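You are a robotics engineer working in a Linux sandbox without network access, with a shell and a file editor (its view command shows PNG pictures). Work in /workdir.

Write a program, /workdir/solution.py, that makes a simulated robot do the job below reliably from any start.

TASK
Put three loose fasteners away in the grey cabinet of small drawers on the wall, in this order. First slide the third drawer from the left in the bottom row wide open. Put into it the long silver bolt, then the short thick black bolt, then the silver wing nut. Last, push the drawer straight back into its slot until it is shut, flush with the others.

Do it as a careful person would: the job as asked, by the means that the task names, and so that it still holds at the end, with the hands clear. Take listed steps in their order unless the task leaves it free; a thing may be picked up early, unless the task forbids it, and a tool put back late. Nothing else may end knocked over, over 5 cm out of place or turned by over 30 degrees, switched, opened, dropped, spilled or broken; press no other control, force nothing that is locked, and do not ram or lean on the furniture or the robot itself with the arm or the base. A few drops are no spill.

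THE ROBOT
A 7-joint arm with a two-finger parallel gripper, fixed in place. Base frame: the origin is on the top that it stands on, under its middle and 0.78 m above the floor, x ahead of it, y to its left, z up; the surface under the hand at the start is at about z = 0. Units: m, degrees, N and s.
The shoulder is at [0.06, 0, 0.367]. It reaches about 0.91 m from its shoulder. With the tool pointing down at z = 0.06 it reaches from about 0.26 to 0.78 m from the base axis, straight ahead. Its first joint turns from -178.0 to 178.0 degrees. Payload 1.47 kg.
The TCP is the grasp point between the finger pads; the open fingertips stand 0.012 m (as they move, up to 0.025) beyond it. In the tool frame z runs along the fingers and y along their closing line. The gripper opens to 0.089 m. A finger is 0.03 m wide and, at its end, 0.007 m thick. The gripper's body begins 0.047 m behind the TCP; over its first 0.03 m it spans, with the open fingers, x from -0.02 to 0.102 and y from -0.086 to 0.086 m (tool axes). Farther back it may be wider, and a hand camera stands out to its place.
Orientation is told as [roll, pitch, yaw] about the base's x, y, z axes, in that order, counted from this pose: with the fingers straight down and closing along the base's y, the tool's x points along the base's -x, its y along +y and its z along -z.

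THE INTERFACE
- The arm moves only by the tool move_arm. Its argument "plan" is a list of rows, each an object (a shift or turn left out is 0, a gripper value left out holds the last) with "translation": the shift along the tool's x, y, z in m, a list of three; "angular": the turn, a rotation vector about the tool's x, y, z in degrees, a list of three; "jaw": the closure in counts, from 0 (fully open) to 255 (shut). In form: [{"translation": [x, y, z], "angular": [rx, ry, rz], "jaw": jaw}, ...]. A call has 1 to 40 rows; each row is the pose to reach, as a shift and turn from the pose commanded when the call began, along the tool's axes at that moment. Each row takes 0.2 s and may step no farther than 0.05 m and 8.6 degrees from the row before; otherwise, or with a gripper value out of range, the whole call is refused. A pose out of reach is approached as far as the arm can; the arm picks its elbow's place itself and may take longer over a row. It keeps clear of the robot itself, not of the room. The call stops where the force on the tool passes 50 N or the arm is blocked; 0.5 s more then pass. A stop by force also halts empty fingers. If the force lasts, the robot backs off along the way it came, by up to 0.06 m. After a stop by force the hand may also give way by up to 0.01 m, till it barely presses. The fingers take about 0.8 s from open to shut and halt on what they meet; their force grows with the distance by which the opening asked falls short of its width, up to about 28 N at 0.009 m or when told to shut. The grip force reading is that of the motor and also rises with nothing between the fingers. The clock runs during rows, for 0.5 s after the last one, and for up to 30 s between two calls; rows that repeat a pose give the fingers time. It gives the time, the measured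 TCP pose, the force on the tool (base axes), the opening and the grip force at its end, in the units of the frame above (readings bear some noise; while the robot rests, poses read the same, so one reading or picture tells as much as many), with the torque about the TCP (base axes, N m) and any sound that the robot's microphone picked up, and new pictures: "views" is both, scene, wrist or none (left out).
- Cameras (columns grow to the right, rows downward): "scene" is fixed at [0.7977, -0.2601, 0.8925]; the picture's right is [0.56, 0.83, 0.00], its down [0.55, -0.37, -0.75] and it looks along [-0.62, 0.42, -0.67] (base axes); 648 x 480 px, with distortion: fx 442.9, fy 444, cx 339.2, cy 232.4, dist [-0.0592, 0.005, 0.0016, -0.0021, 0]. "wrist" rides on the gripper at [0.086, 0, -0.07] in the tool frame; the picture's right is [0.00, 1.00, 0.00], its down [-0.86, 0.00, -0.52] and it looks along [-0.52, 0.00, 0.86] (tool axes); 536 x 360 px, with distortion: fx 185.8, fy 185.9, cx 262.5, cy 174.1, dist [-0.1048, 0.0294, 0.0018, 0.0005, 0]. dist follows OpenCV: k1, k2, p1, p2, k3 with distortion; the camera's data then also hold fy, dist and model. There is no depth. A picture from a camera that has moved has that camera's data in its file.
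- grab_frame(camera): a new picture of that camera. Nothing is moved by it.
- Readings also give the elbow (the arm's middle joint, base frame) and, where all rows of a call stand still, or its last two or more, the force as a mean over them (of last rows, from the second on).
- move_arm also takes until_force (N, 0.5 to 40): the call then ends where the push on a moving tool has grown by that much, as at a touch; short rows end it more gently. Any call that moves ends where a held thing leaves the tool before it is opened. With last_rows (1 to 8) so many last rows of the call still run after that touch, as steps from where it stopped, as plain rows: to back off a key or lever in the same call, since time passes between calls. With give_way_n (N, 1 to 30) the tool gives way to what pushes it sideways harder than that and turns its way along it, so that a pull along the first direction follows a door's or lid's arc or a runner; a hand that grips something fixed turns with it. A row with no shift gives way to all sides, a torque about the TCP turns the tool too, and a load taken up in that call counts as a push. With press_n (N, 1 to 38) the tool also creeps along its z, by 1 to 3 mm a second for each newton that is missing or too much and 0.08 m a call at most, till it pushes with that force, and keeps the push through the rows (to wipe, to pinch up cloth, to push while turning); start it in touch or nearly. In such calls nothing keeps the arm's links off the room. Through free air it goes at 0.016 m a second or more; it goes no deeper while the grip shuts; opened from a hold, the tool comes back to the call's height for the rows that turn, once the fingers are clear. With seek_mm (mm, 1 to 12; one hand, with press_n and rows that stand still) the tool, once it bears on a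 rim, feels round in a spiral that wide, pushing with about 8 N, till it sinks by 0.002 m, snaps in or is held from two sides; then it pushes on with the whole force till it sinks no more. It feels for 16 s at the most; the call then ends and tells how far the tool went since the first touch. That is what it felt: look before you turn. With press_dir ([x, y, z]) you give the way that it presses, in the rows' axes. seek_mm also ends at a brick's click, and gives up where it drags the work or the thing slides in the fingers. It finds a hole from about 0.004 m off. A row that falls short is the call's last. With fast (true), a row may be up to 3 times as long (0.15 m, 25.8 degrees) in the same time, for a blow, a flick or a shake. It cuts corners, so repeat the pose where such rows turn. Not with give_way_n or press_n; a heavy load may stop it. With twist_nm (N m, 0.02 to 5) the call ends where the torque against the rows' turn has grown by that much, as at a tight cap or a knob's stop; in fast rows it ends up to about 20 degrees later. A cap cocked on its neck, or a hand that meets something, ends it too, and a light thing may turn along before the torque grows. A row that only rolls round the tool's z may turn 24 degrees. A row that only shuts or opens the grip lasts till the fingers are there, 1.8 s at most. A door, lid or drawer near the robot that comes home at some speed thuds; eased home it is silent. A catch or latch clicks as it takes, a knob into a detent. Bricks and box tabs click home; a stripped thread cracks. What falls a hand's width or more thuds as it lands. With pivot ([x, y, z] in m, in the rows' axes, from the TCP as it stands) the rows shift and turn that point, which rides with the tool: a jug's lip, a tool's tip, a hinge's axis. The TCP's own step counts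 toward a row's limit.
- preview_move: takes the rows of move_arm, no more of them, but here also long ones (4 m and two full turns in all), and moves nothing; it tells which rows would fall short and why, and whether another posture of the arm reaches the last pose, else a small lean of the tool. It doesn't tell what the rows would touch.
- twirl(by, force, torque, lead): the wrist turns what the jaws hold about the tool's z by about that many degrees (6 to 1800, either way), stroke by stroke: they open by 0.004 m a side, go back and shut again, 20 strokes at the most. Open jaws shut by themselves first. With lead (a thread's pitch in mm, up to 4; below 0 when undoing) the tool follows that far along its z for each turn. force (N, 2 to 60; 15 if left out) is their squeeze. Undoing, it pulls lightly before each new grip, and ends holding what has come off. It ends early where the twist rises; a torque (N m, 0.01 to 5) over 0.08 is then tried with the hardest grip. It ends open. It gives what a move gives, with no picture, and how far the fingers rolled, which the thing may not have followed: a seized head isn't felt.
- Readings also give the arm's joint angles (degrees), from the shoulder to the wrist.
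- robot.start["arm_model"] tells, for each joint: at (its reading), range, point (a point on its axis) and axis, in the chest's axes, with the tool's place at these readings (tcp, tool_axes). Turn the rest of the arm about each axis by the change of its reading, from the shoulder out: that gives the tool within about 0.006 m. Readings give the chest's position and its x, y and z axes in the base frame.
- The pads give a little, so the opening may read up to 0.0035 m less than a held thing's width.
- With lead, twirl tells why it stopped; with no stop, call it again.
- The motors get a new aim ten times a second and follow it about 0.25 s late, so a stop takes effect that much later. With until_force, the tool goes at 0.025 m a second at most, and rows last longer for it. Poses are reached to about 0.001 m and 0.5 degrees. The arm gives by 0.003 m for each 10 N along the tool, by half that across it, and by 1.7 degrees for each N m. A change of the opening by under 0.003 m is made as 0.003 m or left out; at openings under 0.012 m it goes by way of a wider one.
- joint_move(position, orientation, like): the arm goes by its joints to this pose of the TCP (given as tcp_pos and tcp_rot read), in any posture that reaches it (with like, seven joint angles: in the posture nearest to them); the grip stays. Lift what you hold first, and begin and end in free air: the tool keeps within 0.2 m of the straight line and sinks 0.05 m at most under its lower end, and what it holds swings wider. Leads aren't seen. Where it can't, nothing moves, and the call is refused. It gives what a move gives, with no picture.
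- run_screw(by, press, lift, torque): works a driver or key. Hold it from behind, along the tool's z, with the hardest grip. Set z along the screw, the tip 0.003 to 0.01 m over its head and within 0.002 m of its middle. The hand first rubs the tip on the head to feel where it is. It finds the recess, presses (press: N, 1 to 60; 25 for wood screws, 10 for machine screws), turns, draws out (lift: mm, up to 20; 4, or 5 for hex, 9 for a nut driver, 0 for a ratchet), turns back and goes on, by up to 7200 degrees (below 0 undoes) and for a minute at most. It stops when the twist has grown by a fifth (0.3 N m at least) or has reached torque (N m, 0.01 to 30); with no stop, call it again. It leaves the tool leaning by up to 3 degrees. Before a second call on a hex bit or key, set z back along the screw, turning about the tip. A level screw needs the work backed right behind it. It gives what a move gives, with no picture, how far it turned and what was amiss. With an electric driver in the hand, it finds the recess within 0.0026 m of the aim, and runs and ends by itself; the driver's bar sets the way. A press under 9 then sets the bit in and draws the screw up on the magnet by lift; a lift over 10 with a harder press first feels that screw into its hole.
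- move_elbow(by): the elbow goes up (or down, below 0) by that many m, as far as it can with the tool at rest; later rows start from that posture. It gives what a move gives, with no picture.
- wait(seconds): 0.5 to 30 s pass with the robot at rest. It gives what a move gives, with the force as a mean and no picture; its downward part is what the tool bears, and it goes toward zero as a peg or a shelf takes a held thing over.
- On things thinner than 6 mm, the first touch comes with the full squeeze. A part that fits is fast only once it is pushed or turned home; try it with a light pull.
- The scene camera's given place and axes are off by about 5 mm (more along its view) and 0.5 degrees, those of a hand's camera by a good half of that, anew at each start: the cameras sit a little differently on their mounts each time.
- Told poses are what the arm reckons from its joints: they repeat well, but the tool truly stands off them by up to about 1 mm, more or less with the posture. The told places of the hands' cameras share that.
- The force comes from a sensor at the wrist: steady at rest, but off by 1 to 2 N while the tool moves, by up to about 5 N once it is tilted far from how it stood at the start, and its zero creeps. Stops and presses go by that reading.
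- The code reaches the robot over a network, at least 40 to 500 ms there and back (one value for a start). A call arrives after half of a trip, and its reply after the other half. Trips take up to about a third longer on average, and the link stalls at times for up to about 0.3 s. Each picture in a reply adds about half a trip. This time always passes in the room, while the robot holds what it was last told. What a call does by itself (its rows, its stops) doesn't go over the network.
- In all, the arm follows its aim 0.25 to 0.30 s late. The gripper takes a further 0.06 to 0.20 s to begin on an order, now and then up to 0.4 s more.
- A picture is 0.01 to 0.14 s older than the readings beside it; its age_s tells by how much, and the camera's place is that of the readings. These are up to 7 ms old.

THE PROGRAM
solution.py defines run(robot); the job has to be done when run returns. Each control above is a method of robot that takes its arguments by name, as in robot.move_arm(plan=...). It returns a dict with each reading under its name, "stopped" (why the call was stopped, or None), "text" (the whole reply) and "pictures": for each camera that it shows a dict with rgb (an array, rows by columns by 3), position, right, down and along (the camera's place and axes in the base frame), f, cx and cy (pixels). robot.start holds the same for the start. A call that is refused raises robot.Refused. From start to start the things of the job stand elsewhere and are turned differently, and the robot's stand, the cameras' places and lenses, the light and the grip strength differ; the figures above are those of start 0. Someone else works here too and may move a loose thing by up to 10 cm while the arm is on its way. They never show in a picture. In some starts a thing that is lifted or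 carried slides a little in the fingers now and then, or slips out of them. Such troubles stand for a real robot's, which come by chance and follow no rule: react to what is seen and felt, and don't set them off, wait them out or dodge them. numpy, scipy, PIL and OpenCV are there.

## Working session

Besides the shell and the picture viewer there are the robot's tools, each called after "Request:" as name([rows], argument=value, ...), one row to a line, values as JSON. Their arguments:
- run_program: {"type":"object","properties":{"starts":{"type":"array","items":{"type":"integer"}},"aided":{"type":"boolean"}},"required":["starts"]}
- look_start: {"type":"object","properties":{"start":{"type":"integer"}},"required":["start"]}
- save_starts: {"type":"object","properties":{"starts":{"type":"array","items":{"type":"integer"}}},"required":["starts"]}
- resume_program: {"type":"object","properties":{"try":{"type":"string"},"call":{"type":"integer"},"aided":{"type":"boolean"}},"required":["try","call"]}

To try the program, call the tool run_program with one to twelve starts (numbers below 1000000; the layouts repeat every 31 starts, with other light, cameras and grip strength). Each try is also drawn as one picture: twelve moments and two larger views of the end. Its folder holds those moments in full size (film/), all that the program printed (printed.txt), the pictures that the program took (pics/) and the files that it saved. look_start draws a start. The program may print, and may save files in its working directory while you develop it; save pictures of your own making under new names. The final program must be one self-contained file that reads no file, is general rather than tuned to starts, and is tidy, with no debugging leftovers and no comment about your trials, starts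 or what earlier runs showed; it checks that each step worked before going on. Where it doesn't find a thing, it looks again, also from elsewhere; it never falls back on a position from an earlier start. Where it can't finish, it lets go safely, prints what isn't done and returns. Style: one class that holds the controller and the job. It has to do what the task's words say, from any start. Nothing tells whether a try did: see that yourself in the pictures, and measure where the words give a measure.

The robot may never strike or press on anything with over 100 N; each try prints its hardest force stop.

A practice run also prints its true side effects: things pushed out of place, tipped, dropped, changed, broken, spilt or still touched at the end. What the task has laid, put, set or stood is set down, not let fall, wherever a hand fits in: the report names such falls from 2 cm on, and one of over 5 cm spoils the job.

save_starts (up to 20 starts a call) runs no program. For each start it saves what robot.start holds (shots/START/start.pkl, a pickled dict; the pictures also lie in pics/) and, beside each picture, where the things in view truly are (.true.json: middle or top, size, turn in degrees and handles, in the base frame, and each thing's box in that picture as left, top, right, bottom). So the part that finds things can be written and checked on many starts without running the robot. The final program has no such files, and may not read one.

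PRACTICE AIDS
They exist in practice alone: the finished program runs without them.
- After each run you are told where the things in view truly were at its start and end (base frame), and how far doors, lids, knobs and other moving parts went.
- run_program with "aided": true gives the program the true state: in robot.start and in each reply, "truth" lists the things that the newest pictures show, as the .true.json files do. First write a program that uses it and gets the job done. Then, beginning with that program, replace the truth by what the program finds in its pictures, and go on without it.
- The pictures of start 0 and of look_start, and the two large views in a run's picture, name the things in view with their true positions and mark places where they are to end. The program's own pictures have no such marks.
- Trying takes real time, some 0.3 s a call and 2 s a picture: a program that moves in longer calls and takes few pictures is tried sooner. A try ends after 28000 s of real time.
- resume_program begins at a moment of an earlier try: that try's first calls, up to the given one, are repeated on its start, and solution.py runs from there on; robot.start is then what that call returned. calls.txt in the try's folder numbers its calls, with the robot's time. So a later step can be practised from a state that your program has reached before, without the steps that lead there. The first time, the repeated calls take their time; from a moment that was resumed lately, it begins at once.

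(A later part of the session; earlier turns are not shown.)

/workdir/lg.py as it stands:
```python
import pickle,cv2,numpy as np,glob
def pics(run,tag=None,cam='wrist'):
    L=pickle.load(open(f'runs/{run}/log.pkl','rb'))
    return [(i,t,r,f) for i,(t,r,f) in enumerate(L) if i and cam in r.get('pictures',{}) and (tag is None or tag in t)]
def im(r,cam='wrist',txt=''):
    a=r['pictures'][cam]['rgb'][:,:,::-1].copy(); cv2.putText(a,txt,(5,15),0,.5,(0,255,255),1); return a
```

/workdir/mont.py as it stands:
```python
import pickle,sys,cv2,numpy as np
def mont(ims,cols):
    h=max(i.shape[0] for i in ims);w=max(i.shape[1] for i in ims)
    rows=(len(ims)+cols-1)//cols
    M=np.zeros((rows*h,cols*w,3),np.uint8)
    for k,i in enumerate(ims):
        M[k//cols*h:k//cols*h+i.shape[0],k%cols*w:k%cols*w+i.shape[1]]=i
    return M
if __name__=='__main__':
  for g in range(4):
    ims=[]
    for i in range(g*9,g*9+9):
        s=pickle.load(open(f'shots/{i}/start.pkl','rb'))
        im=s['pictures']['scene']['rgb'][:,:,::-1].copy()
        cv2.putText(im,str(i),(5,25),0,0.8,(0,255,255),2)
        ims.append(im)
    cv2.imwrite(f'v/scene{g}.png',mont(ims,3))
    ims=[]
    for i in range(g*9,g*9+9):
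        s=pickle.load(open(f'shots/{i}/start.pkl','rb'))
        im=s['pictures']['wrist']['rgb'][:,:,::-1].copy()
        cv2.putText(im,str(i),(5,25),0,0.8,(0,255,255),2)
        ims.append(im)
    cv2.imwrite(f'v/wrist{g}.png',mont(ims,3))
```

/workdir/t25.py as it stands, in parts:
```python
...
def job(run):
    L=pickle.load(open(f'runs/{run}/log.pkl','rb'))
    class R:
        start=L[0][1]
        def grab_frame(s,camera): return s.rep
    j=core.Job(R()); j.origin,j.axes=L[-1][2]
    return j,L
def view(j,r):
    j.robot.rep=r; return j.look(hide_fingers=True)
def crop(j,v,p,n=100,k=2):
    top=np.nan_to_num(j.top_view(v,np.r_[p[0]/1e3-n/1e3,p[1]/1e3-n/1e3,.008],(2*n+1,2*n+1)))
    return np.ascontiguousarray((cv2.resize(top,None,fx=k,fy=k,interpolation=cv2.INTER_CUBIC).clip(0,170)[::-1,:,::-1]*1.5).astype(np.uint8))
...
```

Request:
run_program(starts=[158,173,179], aided=true)

```text
start 158: the program ran to its end; ended at 209 s after 100 calls; force stops 0; side effects: none; picture: runs/028_start158/film.png
truly, at the start (base frame, m): bottom third small parts cabinet drawer middle [0.269, 0.601, 0.249], slid to 0.0 (shut 0.0, open 0.125); bolt middle [0.224, -0.07, 0.009], turned -152.0 degrees; black bolt middle [0.481, 0.02, 0.008], turned 134.0 degrees; wing nut middle [0.633, 0.066, 0.01], turned 7.0 degrees; top left small parts cabinet drawer middle [0.075, 0.601, 0.468], slid to 0.0 (shut 0.0, open 0.125); top second small parts cabinet drawer middle [0.171, 0.601, 0.468], slid to 0.0 (shut 0.0, open 0.125); second left small parts cabinet drawer middle [0.075, 0.601, 0.395], slid to 0.0 (shut 0.0, open 0.125); second second small parts cabinet drawer middle [0.171, 0.601, 0.395], slid to 0.0 (shut 0.0, open 0.125); top third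 small parts cabinet drawer middle [0.269, 0.601, 0.468], slid to 0.0 (shut 0.0, open 0.125); third left small parts cabinet drawer middle [0.075, 0.601, 0.322], slid to 0.0 (shut 0.0, open 0.125); second third small parts cabinet drawer middle [0.269, 0.601, 0.395], slid to 0.0 (shut 0.0, open 0.125); third second small parts cabinet drawer middle [0.171, 0.601, 0.322], slid to 0.0 (shut 0.0, open 0.125); third third small parts cabinet drawer middle [0.269, 0.601, 0.322], slid to 0.0 (shut 0.0, open 0.125); top right small parts cabinet drawer middle [0.366, 0.601, 0.468], slid to 0.0 (shut 0.0, open 0.125); bottom left small parts cabinet drawer middle [0.075, 0.601, 0.249], slid to 0.0 (shut 0.0, open 0.125); bottom second small parts cabinet drawer middle [0.171, 0.601, 0.249], slid to 0.0 (shut 0.0, open 0.125)
truly, at the end (base frame, m): bottom third small parts cabinet drawer middle [0.269, 0.601, 0.249], slid to 0.0 (shut 0.0, open 0.125); bottom third small parts cabinet drawer inside top [0.269, 0.602, 0.232], turned 0.0 degrees; black bolt middle [0.269, 0.563, 0.24], turned 90.0 degrees; wing nut middle [0.269, 0.596, 0.242], turned -90.0 degrees; second third small parts cabinet drawer middle [0.269, 0.601, 0.395], slid to 0.0 (shut 0.0, open 0.125); third third small parts cabinet drawer middle [0.269, 0.601, 0.322], slid to 0.0 (shut 0.0, open 0.125); bath lid middle [0.41, 0.492, 0.196], turned 0.0 degrees; second right small parts cabinet drawer middle [0.366, 0.601, 0.395], slid to 0.0 (shut 0.0, open 0.125); second second small parts cabinet drawer middle [0.171, 0.601, 0.395], slid to 0.0 (shut 0.0, open 0.125); third right small parts cabinet drawer middle [0.366, 0.601, 0.322], slid to 0.0 (shut 0.0, open 0.125); third second small parts cabinet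 drawer middle [0.171, 0.601, 0.322], slid to 0.0 (shut 0.0, open 0.125); top third small parts cabinet drawer middle [0.269, 0.601, 0.468], slid to 0.0 (shut 0.0, open 0.125); top right small parts cabinet drawer middle [0.366, 0.601, 0.468], slid to 0.0 (shut 0.0, open 0.125); top second small parts cabinet drawer middle [0.171, 0.601, 0.468], slid to 0.0 (shut 0.0, open 0.125); bottom right small parts cabinet drawer middle [0.366, 0.601, 0.249], slid to 0.0 (shut 0.0, open 0.125); bottom second small parts cabinet drawer middle [0.171, 0.601, 0.249], slid to 0.0 (shut 0.0, open 0.125)
truly, parts that move: bottom third small parts cabinet drawer slides from 0 (shut) to 125 (open) mm: 0 at the start, 0 to 124.8 on the way, 0 at the end; top left small parts cabinet drawer slides from 0 (shut) to 125 (open) mm: 0 at the start, 0 to 0 on the way, 0 at the end; top second small parts cabinet drawer slides from 0 (shut) to 125 (open) mm: 0 at the start, 0 to 0 on the way, 0 at the end; second left small parts cabinet drawer slides from 0 (shut) to 125 (open) mm: 0 at the start, 0 to 0 on the way, 0 at the end; second second small parts cabinet drawer slides from 0 (shut) to 125 (open) mm: 0 at the start, 0 to 0 on the way, 0 at the end; top third small parts cabinet drawer slides from 0 (shut) to 125 (open) mm: 0 at the start, 0 to 0 on the way, 0 at the end; third left small parts cabinet drawer slides from 0 (shut) to 125 (open) mm: 0 at the start, 0 to 0 on the way, 0 at the end; second third small parts cabinet drawer slides from 0 (shut) to 125 (open) mm: 0 at the start, 0 to 0 on the way, 0 at the end

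start 173: the program ran to its end; ended at 272 s after 114 calls; force stops 0; side effects: none; picture: runs/028_start173/film.png
truly, at the start (base frame, m): bottom third small parts cabinet drawer middle [0.615, 0.165, 0.249], slid to 0.0 (shut 0.0, open 0.125); bolt middle [0.021, -0.197, 0.009], turned 148.0 degrees; bottom third small parts cabinet drawer inside top [0.616, 0.166, 0.232], turned -45.0 degrees; black bolt middle [0.266, -0.418, 0.008], turned 8.0 degrees; wing nut middle [0.328, -0.418, 0.01], turned 118.0 degrees
truly, at the end (base frame, m): bottom third small parts cabinet drawer middle [0.615, 0.165, 0.249], slid to 0.0 (shut 0.0, open 0.125); bottom third small parts cabinet drawer inside top [0.616, 0.166, 0.232], turned -45.0 degrees; black bolt middle [0.581, 0.129, 0.24], turned 49.0 degrees; wing nut middle [0.603, 0.156, 0.241], turned 46.0 degrees; second third small parts cabinet drawer middle [0.615, 0.165, 0.395], slid to 0.0 (shut 0.0, open 0.125); third third small parts cabinet drawer middle [0.615, 0.165, 0.322], slid to 0.0 (shut 0.0, open 0.125); bath lid middle [0.638, -0.012, 0.196], turned -45.0 degrees; second second small parts cabinet drawer middle [0.546, 0.233, 0.395], slid to 0.0 (shut 0.0, open 0.125); second right small parts cabinet drawer middle [0.683, 0.096, 0.395], slid to 0.0 (shut 0.0, open 0.125); third second small parts cabinet drawer middle [0.546, 0.233, 0.322], slid to 0.0 (shut 0.0, open 0.125); third right small parts cabinet drawer middle [0.683, 0.096, 0.322], slid to 0.0 (shut 0.0, open 0.125); top third small parts cabinet drawer middle [0.615, 0.165, 0.468], slid to 0.0 (shut 0.0, open 0.125); top second small parts cabinet drawer middle [0.546, 0.233, 0.468], slid to 0.0 (shut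 0.0, open 0.125); top right small parts cabinet drawer middle [0.683, 0.096, 0.468], slid to 0.0 (shut 0.0, open 0.125); bottom second small parts cabinet drawer middle [0.546, 0.233, 0.249], slid to 0.0 (shut 0.0, open 0.125); bottom right small parts cabinet drawer middle [0.683, 0.096, 0.249], slid to 0.0 (shut 0.0, open 0.125)
truly, parts that move: bottom third small parts cabinet drawer slides from 0 (shut) to 125 (open) mm: 0 at the start, 0 to 124.8 on the way, 0 at the end; top second small parts cabinet drawer slides from 0 (shut) to 125 (open) mm: 0 at the start, 0 to 0 on the way, 0 at the end; top third small parts cabinet drawer slides from 0 (shut) to 125 (open) mm: 0 at the start, 0 to 0 on the way, 0 at the end; top left small parts cabinet drawer slides from 0 (shut) to 125 (open) mm: 0 at the start, 0 to 0 on the way, 0 at the end; top right small parts cabinet drawer slides from 0 (shut) to 125 (open) mm: 0 at the start, 0 to 0 on the way, 0 at the end; second second small parts cabinet drawer slides from 0 (shut) to 125 (open) mm: 0 at the start, 0 to 0 on the way, 0 at the end; second third small parts cabinet drawer slides from 0 (shut) to 125 (open) mm: 0 at the start, 0 to 0 on the way, 0 at the end; second left small parts cabinet drawer slides from 0 (shut) to 125 (open) mm: 0 at the start, 0 to 0 on the way, 0 at the end

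start 179: the program ran to its end; ended at 368 s after 202 calls; force stops 0; side effects: none; picture: runs/028_start179/film.png
truly, at the start (base frame, m): bottom third small parts cabinet drawer middle [0.601, -0.369, 0.249], slid to 0.0 (shut 0.0, open 0.125); bolt middle [0.033, -0.204, 0.009], turned 59.0 degrees; bottom third small parts cabinet drawer inside top [0.602, -0.369, 0.232], turned -90.0 degrees; black bolt middle [0.064, -0.315, 0.008], turned -4.0 degrees; wing nut middle [0.014, -0.443, 0.01], turned -35.0 degrees; top left small parts cabinet drawer middle [0.601, -0.175, 0.468], slid to 0.0 (shut 0.0, open 0.125); second left small parts cabinet drawer middle [0.601, -0.175, 0.395], slid to 0.0 (shut 0.0, open 0.125); top second small parts cabinet drawer middle [0.601, -0.272, 0.468], slid to 0.0 (shut 0.0, open 0.125); second second small parts cabinet drawer middle [0.601, -0.272, 0.395], slid to 0.0 (shut 0.0, open 0.125); drill lever middle [0.336, -0.045, 0.263], turned to -0.0 degrees (shut 0.0, open 72.0); third left small parts cabinet drawer middle [0.601, -0.175, 0.322], slid to 0.0 (shut 0.0, open 0.125); top third small parts cabinet drawer middle [0.601, -0.369, 0.468], slid to 0.0 (shut 0.0, open 0.125); third second small parts cabinet drawer middle [0.601, -0.272, 0.322], slid to 0.0 (shut 0.0, open 0.125); second third small parts cabinet drawer middle [0.601, -0.369, 0.395], slid to 0.0 (shut 0.0, open 0.125); bottom left small parts cabinet drawer middle [0.601, -0.175, 0.249], slid to 0.0 (shut 0.0, open 0.125); drill switch middle [0.339, 0.0, 0.192], turned to 0.0 degrees (shut 0.0, open 24.0)
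truly, at the end (base frame, m): bottom third small parts cabinet drawer middle [0.476, -0.369, 0.249], slid to 0.1248 (shut 0.0, open 0.125); bolt middle [0.174, -0.378, 0.008], turned 128.0 degrees; black bolt middle [0.064, -0.314, 0.008], turned -12.0 degrees; wing nut middle [0.014, -0.443, 0.01], turned -35.0 degrees; digital scale tare button middle [0.209, -0.33, 0.019], slid to -0.0 (shut 0.0, open 0.002); steel gear middle [0.23, -0.415, 0.009], turned -90.0 degrees; brass pulley middle [0.3, -0.415, 0.011], turned -90.0 degrees; digital scale middle [0.295, -0.275, 0.009], turned -90.0 degrees; inspection stamp middle [0.32, -0.49, 0.031], turned -67.0 degrees; job card middle [0.205, -0.535, 0.001], turned -96.0 degrees; drill chip middle [0.184, -0.167, 0.002], turned -82.0 degrees; drill chip middle [0.204, -0.167, 0.002], turned -79.0 degrees; drill chip middle [0.223, -0.165, 0.002], turned -90.0 degrees; drill chip middle [0.184, -0.149, 0.002], turned -39.0 degrees; drill chip middle [0.205, -0.15, 0.002], turned 62.0 degrees; drill chip middle [0.221, -0.15, 0.002], turned 71.0 degrees
truly, parts that move: bottom third small parts cabinet drawer slides from 0 (shut) to 125 (open) mm: 0 at the start, 0 to 124.8 on the way, 124.8 at the end; top left small parts cabinet drawer slides from 0 (shut) to 125 (open) mm: 0 at the start, 0 to 0 on the way, 0 at the end; second left small parts cabinet drawer slides from 0 (shut) to 125 (open) mm: 0 at the start, 0 to 0 on the way, 0 at the end; top second small parts cabinet drawer slides from 0 (shut) to 125 (open) mm: 0 at the start, 0 to 0 on the way, 0 at the end; second second small parts cabinet drawer slides from 0 (shut) to 125 (open) mm: 0 at the start, 0 to 0 on the way, 0 at the end; drill lever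 turns from 0 (shut) to 72 (open) degrees: -0 at the start, -0 to -0 on the way, -0 at the end; third left small parts cabinet drawer slides from 0 (shut) to 125 (open) mm: 0 at the start, 0 to 0 on the way, 0 at the end; top third small parts cabinet drawer slides from 0 (shut) to 125 (open) mm: 0 at the start, 0 to 0 on the way, 0 at the end
Stopped: the long bolt could not be put away. Not done: put away the long bolt, put away the black bolt, put away the wing nut, shut the drawer.
```

```bash
cd /workdir && cp core.py solution.py; ls -d runs/* | tail -3
```

```text
runs/028_start158
runs/028_start173
runs/028_start179
```

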